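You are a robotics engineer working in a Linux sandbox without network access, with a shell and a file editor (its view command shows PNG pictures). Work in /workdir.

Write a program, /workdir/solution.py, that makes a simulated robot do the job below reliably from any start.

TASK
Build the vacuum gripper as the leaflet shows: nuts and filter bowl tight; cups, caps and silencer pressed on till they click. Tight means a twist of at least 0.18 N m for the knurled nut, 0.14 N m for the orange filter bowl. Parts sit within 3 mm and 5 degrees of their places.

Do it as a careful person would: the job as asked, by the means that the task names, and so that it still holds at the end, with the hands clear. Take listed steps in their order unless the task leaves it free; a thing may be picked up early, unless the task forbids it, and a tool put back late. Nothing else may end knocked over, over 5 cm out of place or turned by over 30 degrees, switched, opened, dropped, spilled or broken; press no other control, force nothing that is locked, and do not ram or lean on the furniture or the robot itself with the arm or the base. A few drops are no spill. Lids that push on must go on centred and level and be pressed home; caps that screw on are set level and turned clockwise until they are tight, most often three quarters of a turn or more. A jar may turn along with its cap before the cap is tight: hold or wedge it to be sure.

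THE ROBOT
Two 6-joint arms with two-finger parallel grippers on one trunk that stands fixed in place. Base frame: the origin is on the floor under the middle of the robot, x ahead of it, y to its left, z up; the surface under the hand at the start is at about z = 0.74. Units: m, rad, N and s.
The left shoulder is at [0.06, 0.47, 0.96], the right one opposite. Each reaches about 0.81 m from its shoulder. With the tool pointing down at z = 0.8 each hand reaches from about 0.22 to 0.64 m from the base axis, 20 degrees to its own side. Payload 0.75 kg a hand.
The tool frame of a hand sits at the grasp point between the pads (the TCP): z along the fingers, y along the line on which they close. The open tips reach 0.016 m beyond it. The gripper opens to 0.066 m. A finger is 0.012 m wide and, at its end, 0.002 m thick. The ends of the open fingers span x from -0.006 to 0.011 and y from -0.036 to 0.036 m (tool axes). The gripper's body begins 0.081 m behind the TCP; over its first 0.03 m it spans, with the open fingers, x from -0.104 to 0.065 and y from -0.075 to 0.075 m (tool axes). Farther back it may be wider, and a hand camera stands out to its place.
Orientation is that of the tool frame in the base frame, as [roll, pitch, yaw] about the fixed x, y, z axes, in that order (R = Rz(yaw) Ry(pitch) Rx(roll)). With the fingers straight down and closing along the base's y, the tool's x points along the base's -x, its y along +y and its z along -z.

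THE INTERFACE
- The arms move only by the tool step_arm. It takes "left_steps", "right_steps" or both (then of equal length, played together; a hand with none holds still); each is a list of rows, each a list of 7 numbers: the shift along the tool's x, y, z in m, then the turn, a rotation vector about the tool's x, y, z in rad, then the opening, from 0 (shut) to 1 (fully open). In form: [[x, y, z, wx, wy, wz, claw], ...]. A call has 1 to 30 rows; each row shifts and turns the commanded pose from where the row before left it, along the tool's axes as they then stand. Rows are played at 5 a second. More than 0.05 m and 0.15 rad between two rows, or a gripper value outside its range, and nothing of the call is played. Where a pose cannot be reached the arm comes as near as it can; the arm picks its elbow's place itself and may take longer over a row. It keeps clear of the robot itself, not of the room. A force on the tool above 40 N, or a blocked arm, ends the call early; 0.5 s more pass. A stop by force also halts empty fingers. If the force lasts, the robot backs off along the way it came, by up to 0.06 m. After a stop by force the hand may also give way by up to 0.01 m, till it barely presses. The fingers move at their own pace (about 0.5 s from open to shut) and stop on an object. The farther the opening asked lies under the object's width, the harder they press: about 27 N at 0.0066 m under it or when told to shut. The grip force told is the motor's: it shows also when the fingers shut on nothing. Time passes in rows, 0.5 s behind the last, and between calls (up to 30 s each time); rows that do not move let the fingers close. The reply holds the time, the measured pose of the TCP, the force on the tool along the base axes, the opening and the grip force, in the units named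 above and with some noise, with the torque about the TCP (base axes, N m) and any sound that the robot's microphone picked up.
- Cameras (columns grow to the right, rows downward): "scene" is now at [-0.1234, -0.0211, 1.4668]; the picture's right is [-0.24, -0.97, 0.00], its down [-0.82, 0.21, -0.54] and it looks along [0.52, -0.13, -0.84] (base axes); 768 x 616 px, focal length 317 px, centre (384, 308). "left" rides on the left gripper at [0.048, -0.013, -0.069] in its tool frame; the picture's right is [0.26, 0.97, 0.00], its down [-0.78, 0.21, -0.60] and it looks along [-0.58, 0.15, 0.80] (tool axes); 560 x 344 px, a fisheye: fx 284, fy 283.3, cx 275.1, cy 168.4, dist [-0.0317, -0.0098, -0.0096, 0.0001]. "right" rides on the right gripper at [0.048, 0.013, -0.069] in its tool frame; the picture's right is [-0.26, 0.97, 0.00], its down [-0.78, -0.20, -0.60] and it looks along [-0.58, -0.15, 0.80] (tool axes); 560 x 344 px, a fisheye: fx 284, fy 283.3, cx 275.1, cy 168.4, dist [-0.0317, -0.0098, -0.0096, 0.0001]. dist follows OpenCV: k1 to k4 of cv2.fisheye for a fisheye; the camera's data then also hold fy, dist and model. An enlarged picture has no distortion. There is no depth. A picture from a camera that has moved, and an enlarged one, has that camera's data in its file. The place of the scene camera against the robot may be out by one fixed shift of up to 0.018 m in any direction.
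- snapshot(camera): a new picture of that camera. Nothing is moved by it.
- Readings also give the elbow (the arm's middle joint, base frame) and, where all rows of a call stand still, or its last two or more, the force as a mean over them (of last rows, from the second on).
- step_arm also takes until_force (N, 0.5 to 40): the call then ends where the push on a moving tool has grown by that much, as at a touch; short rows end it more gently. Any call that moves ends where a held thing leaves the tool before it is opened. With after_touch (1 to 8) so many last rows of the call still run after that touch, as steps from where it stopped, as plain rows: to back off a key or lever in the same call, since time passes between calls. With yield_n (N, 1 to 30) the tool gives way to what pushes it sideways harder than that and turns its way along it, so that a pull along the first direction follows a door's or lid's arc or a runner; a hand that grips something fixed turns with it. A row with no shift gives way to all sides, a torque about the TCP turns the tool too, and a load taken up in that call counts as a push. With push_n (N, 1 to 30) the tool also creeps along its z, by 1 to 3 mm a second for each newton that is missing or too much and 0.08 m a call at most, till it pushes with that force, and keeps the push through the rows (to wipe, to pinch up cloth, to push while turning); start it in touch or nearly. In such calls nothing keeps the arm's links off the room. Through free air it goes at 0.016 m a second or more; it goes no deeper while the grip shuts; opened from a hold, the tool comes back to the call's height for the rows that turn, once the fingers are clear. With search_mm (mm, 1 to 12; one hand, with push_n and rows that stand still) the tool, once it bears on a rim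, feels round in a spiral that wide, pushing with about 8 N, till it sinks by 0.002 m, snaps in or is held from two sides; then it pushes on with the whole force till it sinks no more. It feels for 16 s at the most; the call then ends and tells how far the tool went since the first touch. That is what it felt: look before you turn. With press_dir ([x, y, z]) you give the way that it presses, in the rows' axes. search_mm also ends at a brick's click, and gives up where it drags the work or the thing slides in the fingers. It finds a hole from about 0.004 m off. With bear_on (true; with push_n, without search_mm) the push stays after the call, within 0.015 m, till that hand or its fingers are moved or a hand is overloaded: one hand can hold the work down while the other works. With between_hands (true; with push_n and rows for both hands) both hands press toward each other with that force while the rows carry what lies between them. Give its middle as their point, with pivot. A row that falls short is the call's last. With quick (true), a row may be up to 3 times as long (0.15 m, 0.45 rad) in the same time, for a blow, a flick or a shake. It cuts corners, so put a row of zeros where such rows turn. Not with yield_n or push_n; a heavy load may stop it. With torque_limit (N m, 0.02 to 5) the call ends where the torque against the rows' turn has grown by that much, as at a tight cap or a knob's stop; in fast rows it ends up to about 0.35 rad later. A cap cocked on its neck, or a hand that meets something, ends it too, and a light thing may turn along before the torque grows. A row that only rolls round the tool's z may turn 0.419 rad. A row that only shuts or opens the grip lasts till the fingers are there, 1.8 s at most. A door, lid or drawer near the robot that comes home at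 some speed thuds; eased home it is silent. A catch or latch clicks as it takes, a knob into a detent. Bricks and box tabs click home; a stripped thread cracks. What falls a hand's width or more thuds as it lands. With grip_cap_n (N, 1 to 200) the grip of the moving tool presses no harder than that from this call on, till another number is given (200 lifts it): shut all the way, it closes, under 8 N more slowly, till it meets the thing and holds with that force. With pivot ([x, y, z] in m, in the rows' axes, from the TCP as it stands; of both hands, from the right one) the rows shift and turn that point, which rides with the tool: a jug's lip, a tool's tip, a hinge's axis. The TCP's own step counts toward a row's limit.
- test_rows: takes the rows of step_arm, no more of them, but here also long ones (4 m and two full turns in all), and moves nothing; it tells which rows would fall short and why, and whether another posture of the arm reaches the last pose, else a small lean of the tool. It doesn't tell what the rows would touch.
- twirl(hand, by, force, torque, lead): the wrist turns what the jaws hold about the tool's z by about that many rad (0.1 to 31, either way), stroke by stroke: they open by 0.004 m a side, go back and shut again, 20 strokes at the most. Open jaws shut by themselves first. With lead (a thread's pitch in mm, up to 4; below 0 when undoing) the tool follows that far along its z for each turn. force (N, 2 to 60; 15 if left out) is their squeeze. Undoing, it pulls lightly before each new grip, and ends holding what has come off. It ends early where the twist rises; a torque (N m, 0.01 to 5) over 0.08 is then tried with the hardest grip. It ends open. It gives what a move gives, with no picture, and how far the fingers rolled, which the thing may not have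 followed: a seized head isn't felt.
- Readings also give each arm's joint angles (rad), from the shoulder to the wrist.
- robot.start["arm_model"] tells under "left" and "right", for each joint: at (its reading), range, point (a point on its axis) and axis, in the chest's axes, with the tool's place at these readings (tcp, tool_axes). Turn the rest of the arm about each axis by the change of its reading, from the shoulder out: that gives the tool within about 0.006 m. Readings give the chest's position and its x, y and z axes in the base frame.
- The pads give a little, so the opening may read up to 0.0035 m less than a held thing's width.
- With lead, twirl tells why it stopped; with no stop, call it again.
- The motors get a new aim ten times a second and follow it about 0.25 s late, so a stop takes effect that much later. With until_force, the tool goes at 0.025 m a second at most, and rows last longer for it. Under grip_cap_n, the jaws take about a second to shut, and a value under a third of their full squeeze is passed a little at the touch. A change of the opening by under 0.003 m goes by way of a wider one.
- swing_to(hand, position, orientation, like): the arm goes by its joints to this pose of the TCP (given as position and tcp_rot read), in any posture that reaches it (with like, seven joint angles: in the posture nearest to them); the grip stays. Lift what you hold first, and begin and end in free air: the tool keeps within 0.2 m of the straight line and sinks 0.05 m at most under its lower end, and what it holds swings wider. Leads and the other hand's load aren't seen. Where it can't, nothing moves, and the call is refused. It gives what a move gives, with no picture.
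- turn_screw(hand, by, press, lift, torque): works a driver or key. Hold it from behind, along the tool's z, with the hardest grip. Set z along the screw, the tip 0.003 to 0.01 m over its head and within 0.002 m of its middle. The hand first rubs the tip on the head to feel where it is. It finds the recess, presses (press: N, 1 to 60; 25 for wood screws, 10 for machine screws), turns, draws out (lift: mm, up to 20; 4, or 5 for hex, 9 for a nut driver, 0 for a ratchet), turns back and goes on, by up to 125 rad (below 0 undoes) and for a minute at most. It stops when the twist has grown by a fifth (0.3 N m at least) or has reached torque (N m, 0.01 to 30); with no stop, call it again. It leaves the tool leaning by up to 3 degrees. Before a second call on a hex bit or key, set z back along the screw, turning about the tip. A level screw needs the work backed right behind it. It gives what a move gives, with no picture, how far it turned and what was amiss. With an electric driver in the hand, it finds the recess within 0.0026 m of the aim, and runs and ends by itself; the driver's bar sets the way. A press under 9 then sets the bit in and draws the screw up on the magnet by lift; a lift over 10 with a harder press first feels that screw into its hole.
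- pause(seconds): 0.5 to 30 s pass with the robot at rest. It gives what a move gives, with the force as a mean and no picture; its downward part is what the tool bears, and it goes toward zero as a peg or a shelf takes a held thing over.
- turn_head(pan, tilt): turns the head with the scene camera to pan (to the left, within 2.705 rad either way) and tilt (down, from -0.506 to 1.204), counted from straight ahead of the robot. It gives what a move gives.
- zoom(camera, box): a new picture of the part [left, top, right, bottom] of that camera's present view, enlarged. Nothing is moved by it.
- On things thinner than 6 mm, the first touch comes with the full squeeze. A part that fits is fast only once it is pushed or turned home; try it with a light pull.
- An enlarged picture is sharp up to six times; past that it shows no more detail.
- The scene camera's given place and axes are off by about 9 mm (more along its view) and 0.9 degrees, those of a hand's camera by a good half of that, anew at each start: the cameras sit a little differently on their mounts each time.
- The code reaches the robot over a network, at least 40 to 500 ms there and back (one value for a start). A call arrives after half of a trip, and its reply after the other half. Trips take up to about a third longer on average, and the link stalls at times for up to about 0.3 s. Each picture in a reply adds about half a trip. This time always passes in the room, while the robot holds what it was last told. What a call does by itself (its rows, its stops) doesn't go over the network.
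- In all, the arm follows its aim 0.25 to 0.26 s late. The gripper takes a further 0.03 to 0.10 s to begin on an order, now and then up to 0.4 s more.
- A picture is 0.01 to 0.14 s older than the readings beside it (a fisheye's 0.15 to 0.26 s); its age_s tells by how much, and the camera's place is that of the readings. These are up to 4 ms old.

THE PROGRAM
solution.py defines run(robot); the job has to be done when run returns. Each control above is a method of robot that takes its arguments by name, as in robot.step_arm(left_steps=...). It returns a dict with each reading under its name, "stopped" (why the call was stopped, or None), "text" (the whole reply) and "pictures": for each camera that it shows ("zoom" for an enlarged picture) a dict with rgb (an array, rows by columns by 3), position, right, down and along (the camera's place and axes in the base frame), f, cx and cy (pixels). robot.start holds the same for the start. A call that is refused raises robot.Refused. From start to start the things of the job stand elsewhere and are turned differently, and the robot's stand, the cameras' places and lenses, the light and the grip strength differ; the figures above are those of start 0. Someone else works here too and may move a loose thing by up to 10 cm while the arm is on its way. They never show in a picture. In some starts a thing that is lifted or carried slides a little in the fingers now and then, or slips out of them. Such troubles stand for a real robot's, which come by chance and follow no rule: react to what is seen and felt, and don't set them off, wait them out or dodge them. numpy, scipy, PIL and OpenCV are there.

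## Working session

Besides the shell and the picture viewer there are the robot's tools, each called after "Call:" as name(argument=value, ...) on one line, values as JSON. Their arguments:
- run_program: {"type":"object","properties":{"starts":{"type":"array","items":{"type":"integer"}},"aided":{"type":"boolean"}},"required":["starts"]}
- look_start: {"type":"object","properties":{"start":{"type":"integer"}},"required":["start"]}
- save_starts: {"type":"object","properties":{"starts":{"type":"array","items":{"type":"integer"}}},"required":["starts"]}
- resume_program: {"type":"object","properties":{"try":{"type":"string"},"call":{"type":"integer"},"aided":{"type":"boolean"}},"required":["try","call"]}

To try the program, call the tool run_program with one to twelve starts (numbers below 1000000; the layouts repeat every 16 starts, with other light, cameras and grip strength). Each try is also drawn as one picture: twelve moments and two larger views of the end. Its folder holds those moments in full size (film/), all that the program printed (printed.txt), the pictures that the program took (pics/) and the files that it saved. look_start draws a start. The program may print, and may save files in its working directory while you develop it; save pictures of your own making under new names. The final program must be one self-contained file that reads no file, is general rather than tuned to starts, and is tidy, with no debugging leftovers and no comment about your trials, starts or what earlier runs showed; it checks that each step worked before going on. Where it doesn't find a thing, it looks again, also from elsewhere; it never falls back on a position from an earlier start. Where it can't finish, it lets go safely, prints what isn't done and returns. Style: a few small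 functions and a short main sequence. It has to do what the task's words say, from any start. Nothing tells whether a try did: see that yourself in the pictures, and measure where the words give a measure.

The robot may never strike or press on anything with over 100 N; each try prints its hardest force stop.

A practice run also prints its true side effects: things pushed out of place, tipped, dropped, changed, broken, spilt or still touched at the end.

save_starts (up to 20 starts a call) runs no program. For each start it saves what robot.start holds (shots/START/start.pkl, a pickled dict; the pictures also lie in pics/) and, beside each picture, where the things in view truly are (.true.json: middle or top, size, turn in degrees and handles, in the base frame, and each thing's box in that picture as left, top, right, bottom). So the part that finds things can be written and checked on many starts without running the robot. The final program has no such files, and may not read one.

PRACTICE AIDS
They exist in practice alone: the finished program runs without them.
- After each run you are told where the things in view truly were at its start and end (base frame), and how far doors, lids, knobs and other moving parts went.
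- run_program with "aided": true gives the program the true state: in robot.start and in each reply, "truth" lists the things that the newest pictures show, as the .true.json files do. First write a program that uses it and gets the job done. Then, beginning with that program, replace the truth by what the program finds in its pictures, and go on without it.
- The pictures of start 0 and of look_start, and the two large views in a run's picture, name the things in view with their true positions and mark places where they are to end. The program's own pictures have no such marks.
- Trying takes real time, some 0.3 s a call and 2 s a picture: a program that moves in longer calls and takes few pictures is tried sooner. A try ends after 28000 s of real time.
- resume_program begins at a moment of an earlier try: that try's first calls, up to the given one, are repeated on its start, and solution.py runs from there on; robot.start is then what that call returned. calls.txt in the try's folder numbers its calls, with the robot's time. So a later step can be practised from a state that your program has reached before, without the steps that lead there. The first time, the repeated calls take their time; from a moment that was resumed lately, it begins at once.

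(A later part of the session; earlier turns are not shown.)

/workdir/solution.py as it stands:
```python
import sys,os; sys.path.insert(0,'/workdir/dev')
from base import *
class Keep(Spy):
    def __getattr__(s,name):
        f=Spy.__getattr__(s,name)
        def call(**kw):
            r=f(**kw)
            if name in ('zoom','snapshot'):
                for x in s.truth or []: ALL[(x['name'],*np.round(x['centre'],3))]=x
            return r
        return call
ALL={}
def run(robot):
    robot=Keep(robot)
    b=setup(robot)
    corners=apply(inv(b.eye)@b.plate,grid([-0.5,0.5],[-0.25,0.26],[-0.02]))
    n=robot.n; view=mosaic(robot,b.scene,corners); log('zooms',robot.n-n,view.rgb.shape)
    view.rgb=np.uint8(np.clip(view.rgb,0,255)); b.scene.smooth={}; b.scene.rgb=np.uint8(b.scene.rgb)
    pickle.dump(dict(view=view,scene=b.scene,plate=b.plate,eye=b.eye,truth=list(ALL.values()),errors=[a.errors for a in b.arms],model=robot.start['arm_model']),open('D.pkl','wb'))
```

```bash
    reached = np.einsum("nij,ij->n", arc[:, :3, :3], arm.hand[:3, :3]).argmax()
    t1, m = arm.torque, arm.miss(arc[reached])  # dev
    arm.grip(kind.width + 0.018)
    m1, da = arm.miss(arc[reached]), arm.aim - arm.q  # dev
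    arm.move(*arc[:reached][::-3], arc[0], quick=True)
    arm.allow(arc[0], 0.5)
    log('  stroke', firm, reached, round(w * 1000, 1), 'T', t0[2], t1[2], 'miss', m[:3] * 1000, np.degrees(m[5]).round(1), 'open', m1[:3] * 1000, np.degrees(m1[5]).round(1), 'back', arm.miss(arc[0])[:3] * 1000, np.degrees(arm.miss(arc[0])[5]).round(1), da * 1000 if firm else '')  # dev
    return reached * TURNS[1], firm


def screw_tight(bench, part):
    """Turn the part clockwise till the twist is firm twice running, and see that it is then home."""
    checkpoint(bench, 'screw')  # dev
    kind, (arm, arc) = part.kind, turning_arc(bench, part)
    log(bench.robot.n, round(bench.robot.clock), 'screw', kind.name, arm.side, len(arc), 'lean', np.arccos(-arc[0][2, 2]).round(2))  # dev
    give_way_to(bench, arm)
    arm.opening, arm.sounds = kind.width + 0.018, ""
    arm.travel(arm.raised(arc[0], arc[0][2, 3] + 0.05))
    height = look_at_seat(bench, arm, kind, part.pose).pose[2, 3] - part.pose[2, 3]
    straddle(arm, shifted(arc[0], UP * np.clip(height - 0.002, 0, 0.006)))
    firm = False
    while not part.fast and height > -2.5 * PITCH:
        was_firm, (angle, firm) = firm, stroke(arm, kind, shifted(arc, UP * np.clip(height - 0.002, 0, 0.006)))
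        height -= PITCH * max(angle, 0.5) / (2 * np.pi)
        part.fast = was_firm and firm and angle < 0.5
    arm.lift(0.045)
    arm.swing(arm.hand)
    turned_firm, part.fast = part.fast, False
    if look_at_seat(bench, arm, kind, part.pose).pose[2, 3] - part.pose[2, 3] > 0.0025 or not turned_firm:
        raise Trouble(f"the {kind.name} has not come tight")
    part.fast = True


# ---------------------------------------------------------------- the job


def fit_all(bench, kind):
    """Fit all parts of one kind, the far row first so that the hand need not reach over finished ones."""
    while True:
        for part in bench.fitted:
            if not part.fast:
                screw_tight(bench, part)
        seats, parts = bench.empty_seats(kind), [part for part in bench.loose if part.kind is kind]
        if not seats:
            return
        if not parts:
            raise Trouble(f"no {kind.name} is to be seen")
        checkpoint(bench, kind.name)  # dev
        row = [seat for seat in seats if (inv(seats[0]) @ seat)[1, 3] > -0.03]
        put_on(bench, *fetch(bench, parts, row))


def put_down_anyhow(bench, arm):
    kind = arm.load.kind
    for tilt, heading, spot in itertools.product((0, np.pi / 2, np.pi), TURNS[::6], free_spots(bench, kind)):
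        with contextlib.suppress(Trouble):
            if arm.load and arm.holds(kind):
                set_down(bench, arm, resting(kind, tilt, heading, spot))


def stand_back(bench):
    """Put down whatever is held, and take both arms out of the way."""
    for arm in bench.arms:
        if arm.load:
            put_down_anyhow(bench, arm)
        arm.load = None
        arm.grip(max(arm.opening, arm.width + 0.008))
        arm.park()


def undone(bench):
    return ([f"{kind.name} not fitted" for kind in KINDS for _ in bench.empty_seats(kind)]
            + [f"{part.kind.name} not tight" for part in bench.fitted if not part.fast])


def build(bench):
    """Work through the leaflet; after any trouble, and at the end, stand back and see how things are."""
    least, fruitless = np.inf, 0
    while fruitless < 7:
        try:
            stand_back(bench)
            take_stock(bench)
            if not undone(bench):
                return
            clear_the_way(bench)
            for kind in KINDS:
                fit_all(bench, kind)
        except (Trouble, bench.robot.Refused) as trouble:
            print(f"Looking again, because {trouble}.")
            log('TROUBLE', bench.robot.n, trouble, __import__('traceback').format_exc()[-500:] if 'step' in str(trouble) or 'row' in str(trouble) else '')  # dev
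        left = len(undone(bench)) + sum(len(bench.empty_seats(kind)) for kind in KINDS)
        least, fruitless = min(least, left), 0 if left < least else fruitless + 1


def run(robot):
    bench = Bench(robot)
    try:
        for arm in bench.arms:
            find_fingers(arm)
        find_bench(bench)
        calibrate(bench)
        build(bench)
    except (Trouble, robot.Refused) as trouble:
        print(f"Giving up, because {trouble}.")
    with contextlib.suppress(Trouble, robot.Refused):
        stand_back(bench)
    left = undone(bench) if bench.plate is not None else ["everything"]
    print("Not done: " + ", ".join(left) + "." if left else "The vacuum gripper is built.")
EOF
sed -i 's/^import copy$/import copy\nimport itertools/' dev/geo.py
cat > dev/base.py <<'EOF'
"""Dev harness: logs, overlays, checkpoints."""
import job, look
from job import *
import pickle,time,os,glob,du,traceback
LOG=open('log.txt','w'); os.makedirs('ov',exist_ok=True); os.makedirs('cp',exist_ok=True); SPY=[]
def log(*a): print(*a,file=LOG,flush=True)
def show(view,name,P,T,T0):
    k=1 if name=='stock' else 2
    du.save(f'ov/{SPY[0].n:04d}_{name}.jpg',du.dots(du.dots(view.rgb,view.project(apply(T0,P)),(255,255,0),k),(view.project(apply(T,P))+.5)*k-.5,(255,0,255)))
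def traced(arm):
    t=' '.join('('+' '.join(f'{v*1000:.1f}' if i<4 else f'{v*1000:.0f}' for i,v in enumerate(x[:3] if len(x)==6 else x))+')' for x in arm.trace); arm.trace.clear(); return t
TP=pickle.load(open('/workdir/dev/trueplates.pkl','rb')); TP[8]=frame(about(2,-np.pi/2),[0.485,-0.07,PLATE_TOP])
START=int(''.join(c for c in os.getcwd().split('start')[-1].split('_')[0] if c.isdigit()) or 0)
def truth(b,part):
    c=[t for t in b.robot.truth or [] if t['name'].split()[-1]==part.kind.name.split()[-1]]
    if not c: return ''
    P=TP[START%16]; mine=apply(inv(b.plate),part.middle)
    t=min(c,key=lambda t:np.linalg.norm(apply(inv(P),t['centre'])-mine)); p=apply(inv(P),t['centre'])
    return f"| true foot {p*1000-[0,0,part.kind.solid.high*500]} err {(mine-p)*1000} tilt {t['tilt']} yaw {t['yaw']}"
class Pk(pickle.Pickler):
    def persistent_id(s,o): return 'robot' if isinstance(o,Spy) else KINDS.index(o) if isinstance(o,Kind) else None
class Un(pickle.Unpickler):
    def persistent_load(s,i): return SPY[0] if i=='robot' else KINDS[i]
def checkpoint(b,name):
    b.overview.smooth={}; b.dbg=None
    Pk(open(f'cp/{b.robot.n:04d}_{name.split()[-1]}.pkl','wb')).dump(b)
for m in (job,look): m.log,m.show,m.truth,m.traced,m.checkpoint=log,show,truth,traced,checkpoint
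np.set_printoptions(precision=2,suppress=True,linewidth=200,legacy='1.25')
class Spy:
    def __init__(s,robot): s.robot=robot; s.start=robot.start; s.Refused=robot.Refused; s.n=0; s.truth=None; s.clock=0; SPY.append(s)
    def __getattr__(s,name):
        def call(**kw):
            try: r=getattr(s.robot,name)(**kw)
            except s.Refused as e: s.n+=1; log('   # REFUSED',s.n,name,e); raise
            s.n+=1; s.clock=r.get('clock',s.clock)
            if r.get('truth'): s.truth=r['truth']['things'] if isinstance(r['truth'],dict) else r['truth']
            lines=[l for l in r['text'].split('\n') if l.strip() and not any(l.startswith(k) for k in ('left_','right_','clock','chest','head pan','left joints','right joints','stopped in'))]
            if 'heard' in r['text'] or name not in ('snapshot','zoom') and (r.get('stopped') or lines): log('   #',s.n,name,{k:v for k,v in kw.items() if not isinstance(v,list) and k!='hand'},(r.get('stopped') or '')[:300],'|',' '.join(lines)[:400])
            return r
        return call
def resume(robot,path):
    robot=Spy(robot); robot.n=int(os.path.basename(path)[:4]); return Un(open(path,'rb')).load()
EOF
cat > dev/feas.py <<'EOF'
import sys,time; sys.path.insert(0,'/workdir/dev')
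from tsurvey import *
import job
from job import *
class Rb: n=0; clock=0
def fake(s):
    b,D=load(s); find_parts(b,D['view'],b.eye,ahead); W=inv(b.W)
    for a in b.arms: a.errors[:3]=b.plate[:3,3]-TP[s][:3,3]
    b.robot=Rb(); return b
out=[]
def pick(b,a,p,lean): best_hold(b,a,p,lean); out.append(f'{p.kind.name[-4:]}:{a.side[0]}{lean:.1f}({b.last_cost:.0f})'); a.load=p; b.loose.remove(p); return True
def set_down(b,a,pose): a.load.pose=pose; b.loose.append(a.load); out.append('>')
def put_on(b,a,seat): a.load.pose=seat; b.fitted.append(a.load)
def screw_tight(b,p): a,arc=turning_arc(b,p); out.append(f'[{a.side[0]}{len(arc)} {np.arccos(-arc[0][2,2]):.1f}]'); p.fast=True
job.pick,job.set_down,job.put_on,job.screw_tight=pick,set_down,put_on,screw_tight
for s in map(int,sys.argv[1:]):
    b=fake(s); out.clear(); t0=time.time()
    try:
        out.append(str([sum(viewpoint(b,a,b.plate[:3,3],*w) is not None for w in PLATE_VIEWS) for a in b.arms]))
        clear_the_way(b); out.append('||')
        for k in KINDS: fit_all(b,k)
    except Trouble as e: out.append('TROUBLE '+str(e))
    print(s,round(time.time()-t0),' '.join(out),flush=True)
EOF
(python3 dev/feas.py 0 1 2 3 4 5 6 7 > /tmp/s1.txt 2>&1 & python3 dev/feas.py 9 10 11 12 13 14 15 > /tmp/s2.txt 2>&1; wait); cat /tmp/s1.txt /tmp/s2.txt
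```

```text
0 31 [4, 6] nut:r0.5(4) > || idge:l-0.2(4) > idge:r-0.3(1) bowl:l-0.2(4) > bowl:r-0.3(0) [r24 0.2] acer:r0.0(1) acer:r-0.3(2) acer:r-0.7(3) acer:l0.7(4) nut:r0.0(1) [r24 0.1] nut:r-0.4(2) [r12 0.4] nut:r-0.4(2) [r24 0.0] nut:l0.7(3) [r24 0.1] cap:r-0.2(2) cap:r0.0(1) ncer:r0.0(0) cup:r0.0(0) cup:r0.4(0) cup:r0.0(0) cup:r-0.1(0)
1 41 [6, 6] cup:r-0.7(38) > cup:r0.0(5) > cup:l-0.7(2) > || idge:l0.5(1) bowl:l0.5(1) [r8 0.6] acer:l-0.5(2) acer:l0.0(7) > acer:r-0.5(3) acer:l-0.2(2) acer:l-2.1(10) > acer:r0.9(4) nut:r0.4(2) [r14 0.5] nut:l0.5(2) [l10 0.5] nut:l-0.2(2) [l20 0.4] nut:r-0.6(3) [r24 0.2] cap:r-0.6(3) cap:r-0.3(2) ncer:r-0.4(0) cup:r0.4(0) cup:l0.5(1) cup:r-0.1(0) cup:l-0.2(0)
2 27 [6, 6] cup:r0.6(1) > || idge:l-0.5(1) bowl:r-0.3(0) [r18 0.3] acer:r0.0(1) acer:l-0.4(2) acer:l-0.2(2) acer:r0.7(3) nut:l-0.5(2) [l10 0.5] nut:l-0.3(7) > nut:r0.0(1) [r24 0.1] nut:l-0.2(2) [l18 0.4] nut:l1.0(5) [r24 0.0] cap:r-0.3(2) cap:r0.0(1) ncer:r0.1(0) cup:r-0.1(0) cup:l0.5(1) cup:r0.0(0) cup:r-0.3(0)
/workdir/dev/feas.py:14: RuntimeWarning: invalid value encountered in arccos
  def screw_tight(b,p): a,arc=turning_arc(b,p); out.append(f'[{a.side[0]}{len(arc)} {np.arccos(-arc[0][2,2]):.1f}]'); p.fast=True
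3 24 [6, 6] || idge:l-0.3(1) bowl:l0.3(0) [l14 0.4] acer:r-0.2(2) acer:l0.3(2) acer:l0.0(1) acer:r-0.4(2) nut:l-0.3(2) [l16 0.4] nut:l0.8(4) [r20 0.3] nut:l-0.1(1) [l24 0.2] nut:l0.6(3) [r24 nan] cap:r-0.4(2) cap:r-0.5(3) ncer:r-0.2(0) cup:r-0.2(0) cup:l-0.5(1) cup:r0.0(0) cup:r-0.5(1)
4 31 [4, 6] || idge:l-0.3(4) > idge:r-0.1(0) bowl:r0.0(0) [r24 0.0] acer:r0.0(1) acer:r-0.1(2) acer:l0.6(3) acer:l0.0(5) > acer:r0.0(1) nut:r0.0(1) [r24 0.0] nut:r-0.2(2) [r18 0.2] nut:l0.6(3) [r24 0.1] nut:r-0.7(3) [r24 0.0] cap:r0.0(1) cap:r-0.1(1) ncer:r0.0(0) cup:r0.0(0) cup:r-0.2(0) cup:r0.0(0) cup:r0.0(0)
5 28 [6, 6] || idge:l-0.6(2) bowl:l0.7(1) [r24 0.1] acer:r-0.3(2) acer:l0.6(2) acer:l-0.4(2) acer:l0.0(6) > acer:r-0.1(1) nut:r-0.2(2) [r24 0.0] nut:r0.5(3) [r14 0.4] nut:l-0.4(2) [r24 0.1] nut:l0.0(6) > nut:r0.0(1) [r24 0.0] cap:r-0.1(1) cap:r0.0(1) ncer:r-0.1(0) cup:r0.0(0) cup:r-0.3(0) cup:r0.0(0) cup:r-0.4(0)
6 27 [6, 6] || idge:l0.5(1) bowl:r-0.3(0) [r18 0.3] acer:l-0.4(2) acer:l0.0(6) > acer:r-0.3(2) acer:l-0.2(2) acer:l-0.8(4) nut:r0.0(1) [r24 0.1] nut:l-0.5(2) [l10 0.5] nut:r-0.1(1) [r24 0.0] nut:l-0.2(2) [l18 0.4] cap:r-0.3(2) cap:r0.0(1) ncer:r0.0(0) cup:r-0.1(0) cup:r0.5(1) cup:r0.0(0) cup:r1.0(2)
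7 23 [6, 6] cap:r0.5(3) > nut:l0.5(28) > || idge:l-0.2(0) bowl:l-0.2(0) [l20 0.3] acer:r0.0(1) acer:l-0.1(1) acer:l0.0(1) acer:r0.0(1) nut:l-0.1(1) [l22 0.2] nut:l0.7(3) [r24 0.0] nut:l-0.1(1) [l24 0.0] nut:l-2.1(7) > nut:l-0.7(2) [r24 0.0] cap:r-0.2(2) cap:l-0.1(1) ncer:r-0.1(0) cup:r0.0(0) cup:r-0.5(1) cup:r0.0(0) cup:r-0.3(0)
9 42 [4, 6] || idge:r0.0(0) bowl:r-0.6(1) [r24 0.0] acer:r0.0(1) acer:r-0.2(2) acer:l0.6(3) acer:l-2.0(9) > acer:r0.9(4) nut:r0.0(1) [r24 0.0] nut:r-0.4(2) [r18 0.2] nut:l0.6(3) [r24 0.1] nut:l0.0(6) > nut:r0.0(1) [r24 0.0] cap:r0.0(1) cap:r-0.1(2) ncer:r0.0(0) cup:r0.0(0) cup:r-0.2(0) cup:r0.0(0) cup:r-0.1(0)
10 29 [6, 6] || idge:l-0.5(1) bowl:l-0.6(3) [r18 0.3] acer:r0.0(1) acer:l-0.4(2) acer:l-0.2(2) acer:r-0.2(2) nut:r0.0(1) [r24 0.1] nut:l-0.5(2) [l10 0.5] nut:l-0.2(2) [l18 0.4] nut:l-0.8(4) [r24 0.0] cap:r-0.3(2) cap:r-1.8(10) > cap:r-0.7(4) ncer:r0.0(0) cup:r-0.1(0) cup:r0.5(1) cup:r0.0(0) cup:r-0.3(0)
/workdir/dev/feas.py:14: RuntimeWarning: invalid value encountered in arccos
  def screw_tight(b,p): a,arc=turning_arc(b,p); out.append(f'[{a.side[0]}{len(arc)} {np.arccos(-arc[0][2,2]):.1f}]'); p.fast=True
11 27 [6, 6] || idge:l-0.6(2) bowl:l0.7(1) [r24 0.1] acer:r0.0(1) acer:r-0.4(3) acer:l0.4(2) acer:r-0.5(3) nut:r0.0(1) [r24 0.0] nut:r-0.3(2) [r14 0.4] nut:l0.4(2) [r24 0.1] nut:l-0.7(9) > nut:r-0.1(1) [r24 nan] cap:r-0.1(1) cap:r0.0(1) ncer:r0.0(0) cup:r0.0(0) cup:r-0.4(0) cup:r0.0(0) cup:r-0.2(0)
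12 28 [6, 6] || idge:l-0.5(1) bowl:r-0.2(0) [r18 0.3] acer:r0.0(1) acer:l-0.4(2) acer:l-0.2(2) acer:r-0.3(2) nut:l-0.5(1) [l10 0.5] nut:l0.0(6) > nut:r0.0(1) [r24 0.1] nut:l-0.2(2) [l18 0.4] nut:l-0.8(4) [r24 nan] cap:r-0.3(2) cap:r-0.2(2) ncer:r0.0(0) cup:r-0.1(0) cup:l0.5(1) cup:r0.0(0) cup:r-0.3(0)
13 27 [6, 6] || idge:l-0.3(1) bowl:l0.3(0) [l14 0.4] acer:r-0.1(2) acer:l0.3(2) acer:l0.0(1) acer:l0.6(3) nut:l-0.3(2) [l16 0.4] nut:l0.8(4) [r20 0.3] nut:l0.0(1) [l24 0.1] nut:l0.6(3) [r24 0.0] cap:r-0.4(2) cap:r-0.4(2) ncer:r-0.2(0) cup:r-0.2(0) cup:l0.4(0) cup:r0.0(0) cup:r-0.5(1)
14 36 [6, 6] acer:l0.7(28) > || idge:l-0.5(1) bowl:l0.5(1) [r18 0.3] acer:r0.0(1) acer:l-0.4(2) acer:l-0.2(2) acer:l-0.8(4) nut:r0.0(1) [r24 0.1] nut:l-0.5(2) [l10 0.5] nut:r-0.2(2) [r24 0.0] nut:l-0.2(2) [l18 0.4] cap:r-0.3(2) cap:r0.0(1) ncer:r-0.1(0) cup:r-0.1(0) cup:r0.5(1) cup:r-0.1(0) cup:l0.5(1)
15 28 [6, 6] || idge:l-0.2(0) bowl:l-0.4(1) [l20 0.2] acer:l-0.1(1) acer:l0.6(3) acer:l0.0(1) acer:l0.4(2) nut:l0.6(1) [l20 0.2] nut:r-0.3(2) [r14 0.4] nut:l0.0(1) [l24 0.0] nut:l0.4(2) [r24 0.2] cap:l0.4(2) cap:r-0.3(2) ncer:r0.4(0) cup:l-0.2(0) cup:r0.4(0) cup:r-0.1(0) cup:l0.3(0)
```

```bash
cd /workdir; ls; ls dev; wc -l dev/*.py; cat chk.sh; cat dev/base.py
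```

```text
chk.sh
dev
pics
runs
shots
solution.py
start0
__pycache__
align.py
arm.py
arm0.py
ba.py
ba_finger.py
ba_finger2.py
ba_parts.py
ba_plate.py
base.py
bench.py
du.py
exp_job1.py
exp_job2.py
feas.py
fit.py
geo.py
job.py
kin.py
look.py
model.py
ov.py
plan.py
plates009.pkl
sight.py
survey.py
trueplates.pkl
trueplates.py
trueplates_old.pkl
ts.sh
tsurvey.py
    16 dev/align.py
   253 dev/arm.py
    46 dev/arm0.py
    38 dev/ba.py
    36 dev/ba_finger.py
    38 dev/ba_finger2.py
    48 dev/ba_parts.py
    63 dev/ba_plate.py
    42 dev/base.py
   109 dev/bench.py
    18 dev/du.py
    40 dev/exp_job1.py
    94 dev/exp_job2.py
    23 dev/feas.py
    73 dev/fit.py
   231 dev/geo.py
   253 dev/job.py
    19 dev/kin.py
   162 dev/look.py
   114 dev/model.py
     8 dev/ov.py
    96 dev/plan.py
   114 dev/sight.py
   165 dev/survey.py
    14 dev/trueplates.py
    35 dev/tsurvey.py
  2148 total
cd /tmp && python3 -c "
import runpy; runpy.run_path('/workdir/solution.py'); print('ok')"
"""Dev harness: logs, overlays, checkpoints."""
import job, look
from job import *
import pickle,time,os,glob,du,traceback
LOG=open('log.txt','w'); os.makedirs('ov',exist_ok=True); os.makedirs('cp',exist_ok=True); SPY=[]
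def log(*a): print(*a,file=LOG,flush=True)
def show(view,name,P,T,T0):
    k=1 if name=='stock' else 2
    du.save(f'ov/{SPY[0].n:04d}_{name}.jpg',du.dots(du.dots(view.rgb,view.project(apply(T0,P)),(255,255,0),k),(view.project(apply(T,P))+.5)*k-.5,(255,0,255)))
def traced(arm):
    t=' '.join('('+' '.join(f'{v*1000:.1f}' if i<4 else f'{v*1000:.0f}' for i,v in enumerate(x[:3] if len(x)==6 else x))+')' for x in arm.trace); arm.trace.clear(); return t
TP=pickle.load(open('/workdir/dev/trueplates.pkl','rb')); TP[8]=frame(about(2,-np.pi/2),[0.485,-0.07,PLATE_TOP])
START=int(''.join(c for c in os.getcwd().split('start')[-1].split('_')[0] if c.isdigit()) or 0)
def truth(b,part):
    c=[t for t in b.robot.truth or [] if t['name'].split()[-1]==part.kind.name.split()[-1]]
    if not c: return ''
    P=TP[START%16]; mine=apply(inv(b.plate),part.middle)
    t=min(c,key=lambda t:np.linalg.norm(apply(inv(P),t['centre'])-mine)); p=apply(inv(P),t['centre'])
    return f"| true foot {p*1000-[0,0,part.kind.solid.high*500]} err {(mine-p)*1000} tilt {t['tilt']} yaw {t['yaw']}"
class Pk(pickle.Pickler):
    def persistent_id(s,o): return 'robot' if isinstance(o,Spy) else KINDS.index(o) if isinstance(o,Kind) else None
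class Un(pickle.Unpickler):
    def persistent_load(s,i): return SPY[0] if i=='robot' else KINDS[i]
def checkpoint(b,name):
    b.overview.smooth={}; b.dbg=None
    Pk(open(f'cp/{b.robot.n:04d}_{name.split()[-1]}.pkl','wb')).dump(b)
for m in (job,look): m.log,m.show,m.truth,m.traced,m.checkpoint=log,show,truth,traced,checkpoint
np.set_printoptions(precision=2,suppress=True,linewidth=200,legacy='1.25')
class Spy:
    def __init__(s,robot): s.robot=robot; s.start=robot.start; s.Refused=robot.Refused; s.n=0; s.truth=None; s.clock=0; SPY.append(s)
    def __getattr__(s,name):
        def call(**kw):
            try: r=getattr(s.robot,name)(**kw)
            except s.Refused as e: s.n+=1; log('   # REFUSED',s.n,name,e); raise
            s.n+=1; s.clock=r.get('clock',s.clock)
            if r.get('truth'): s.truth=r['truth']['things'] if isinstance(r['truth'],dict) else r['truth']
            lines=[l for l in r['text'].split('\n') if l.strip() and not any(l.startswith(k) for k in ('left_','right_','clock','chest','head pan','left joints','right joints','stopped in'))]
            if 'heard' in r['text'] or name not in ('snapshot','zoom') and (r.get('stopped') or lines): log('   #',s.n,name,{k:v for k,v in kw.items() if not isinstance(v,list) and k!='hand'},(r.get('stopped') or '')[:300],'|',' '.join(lines)[:400])
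            return r
        return call
def resume(robot,path):
    robot=Spy(robot); robot.n=int(os.path.basename(path)[:4]); return Un(open(path,'rb')).load()
```

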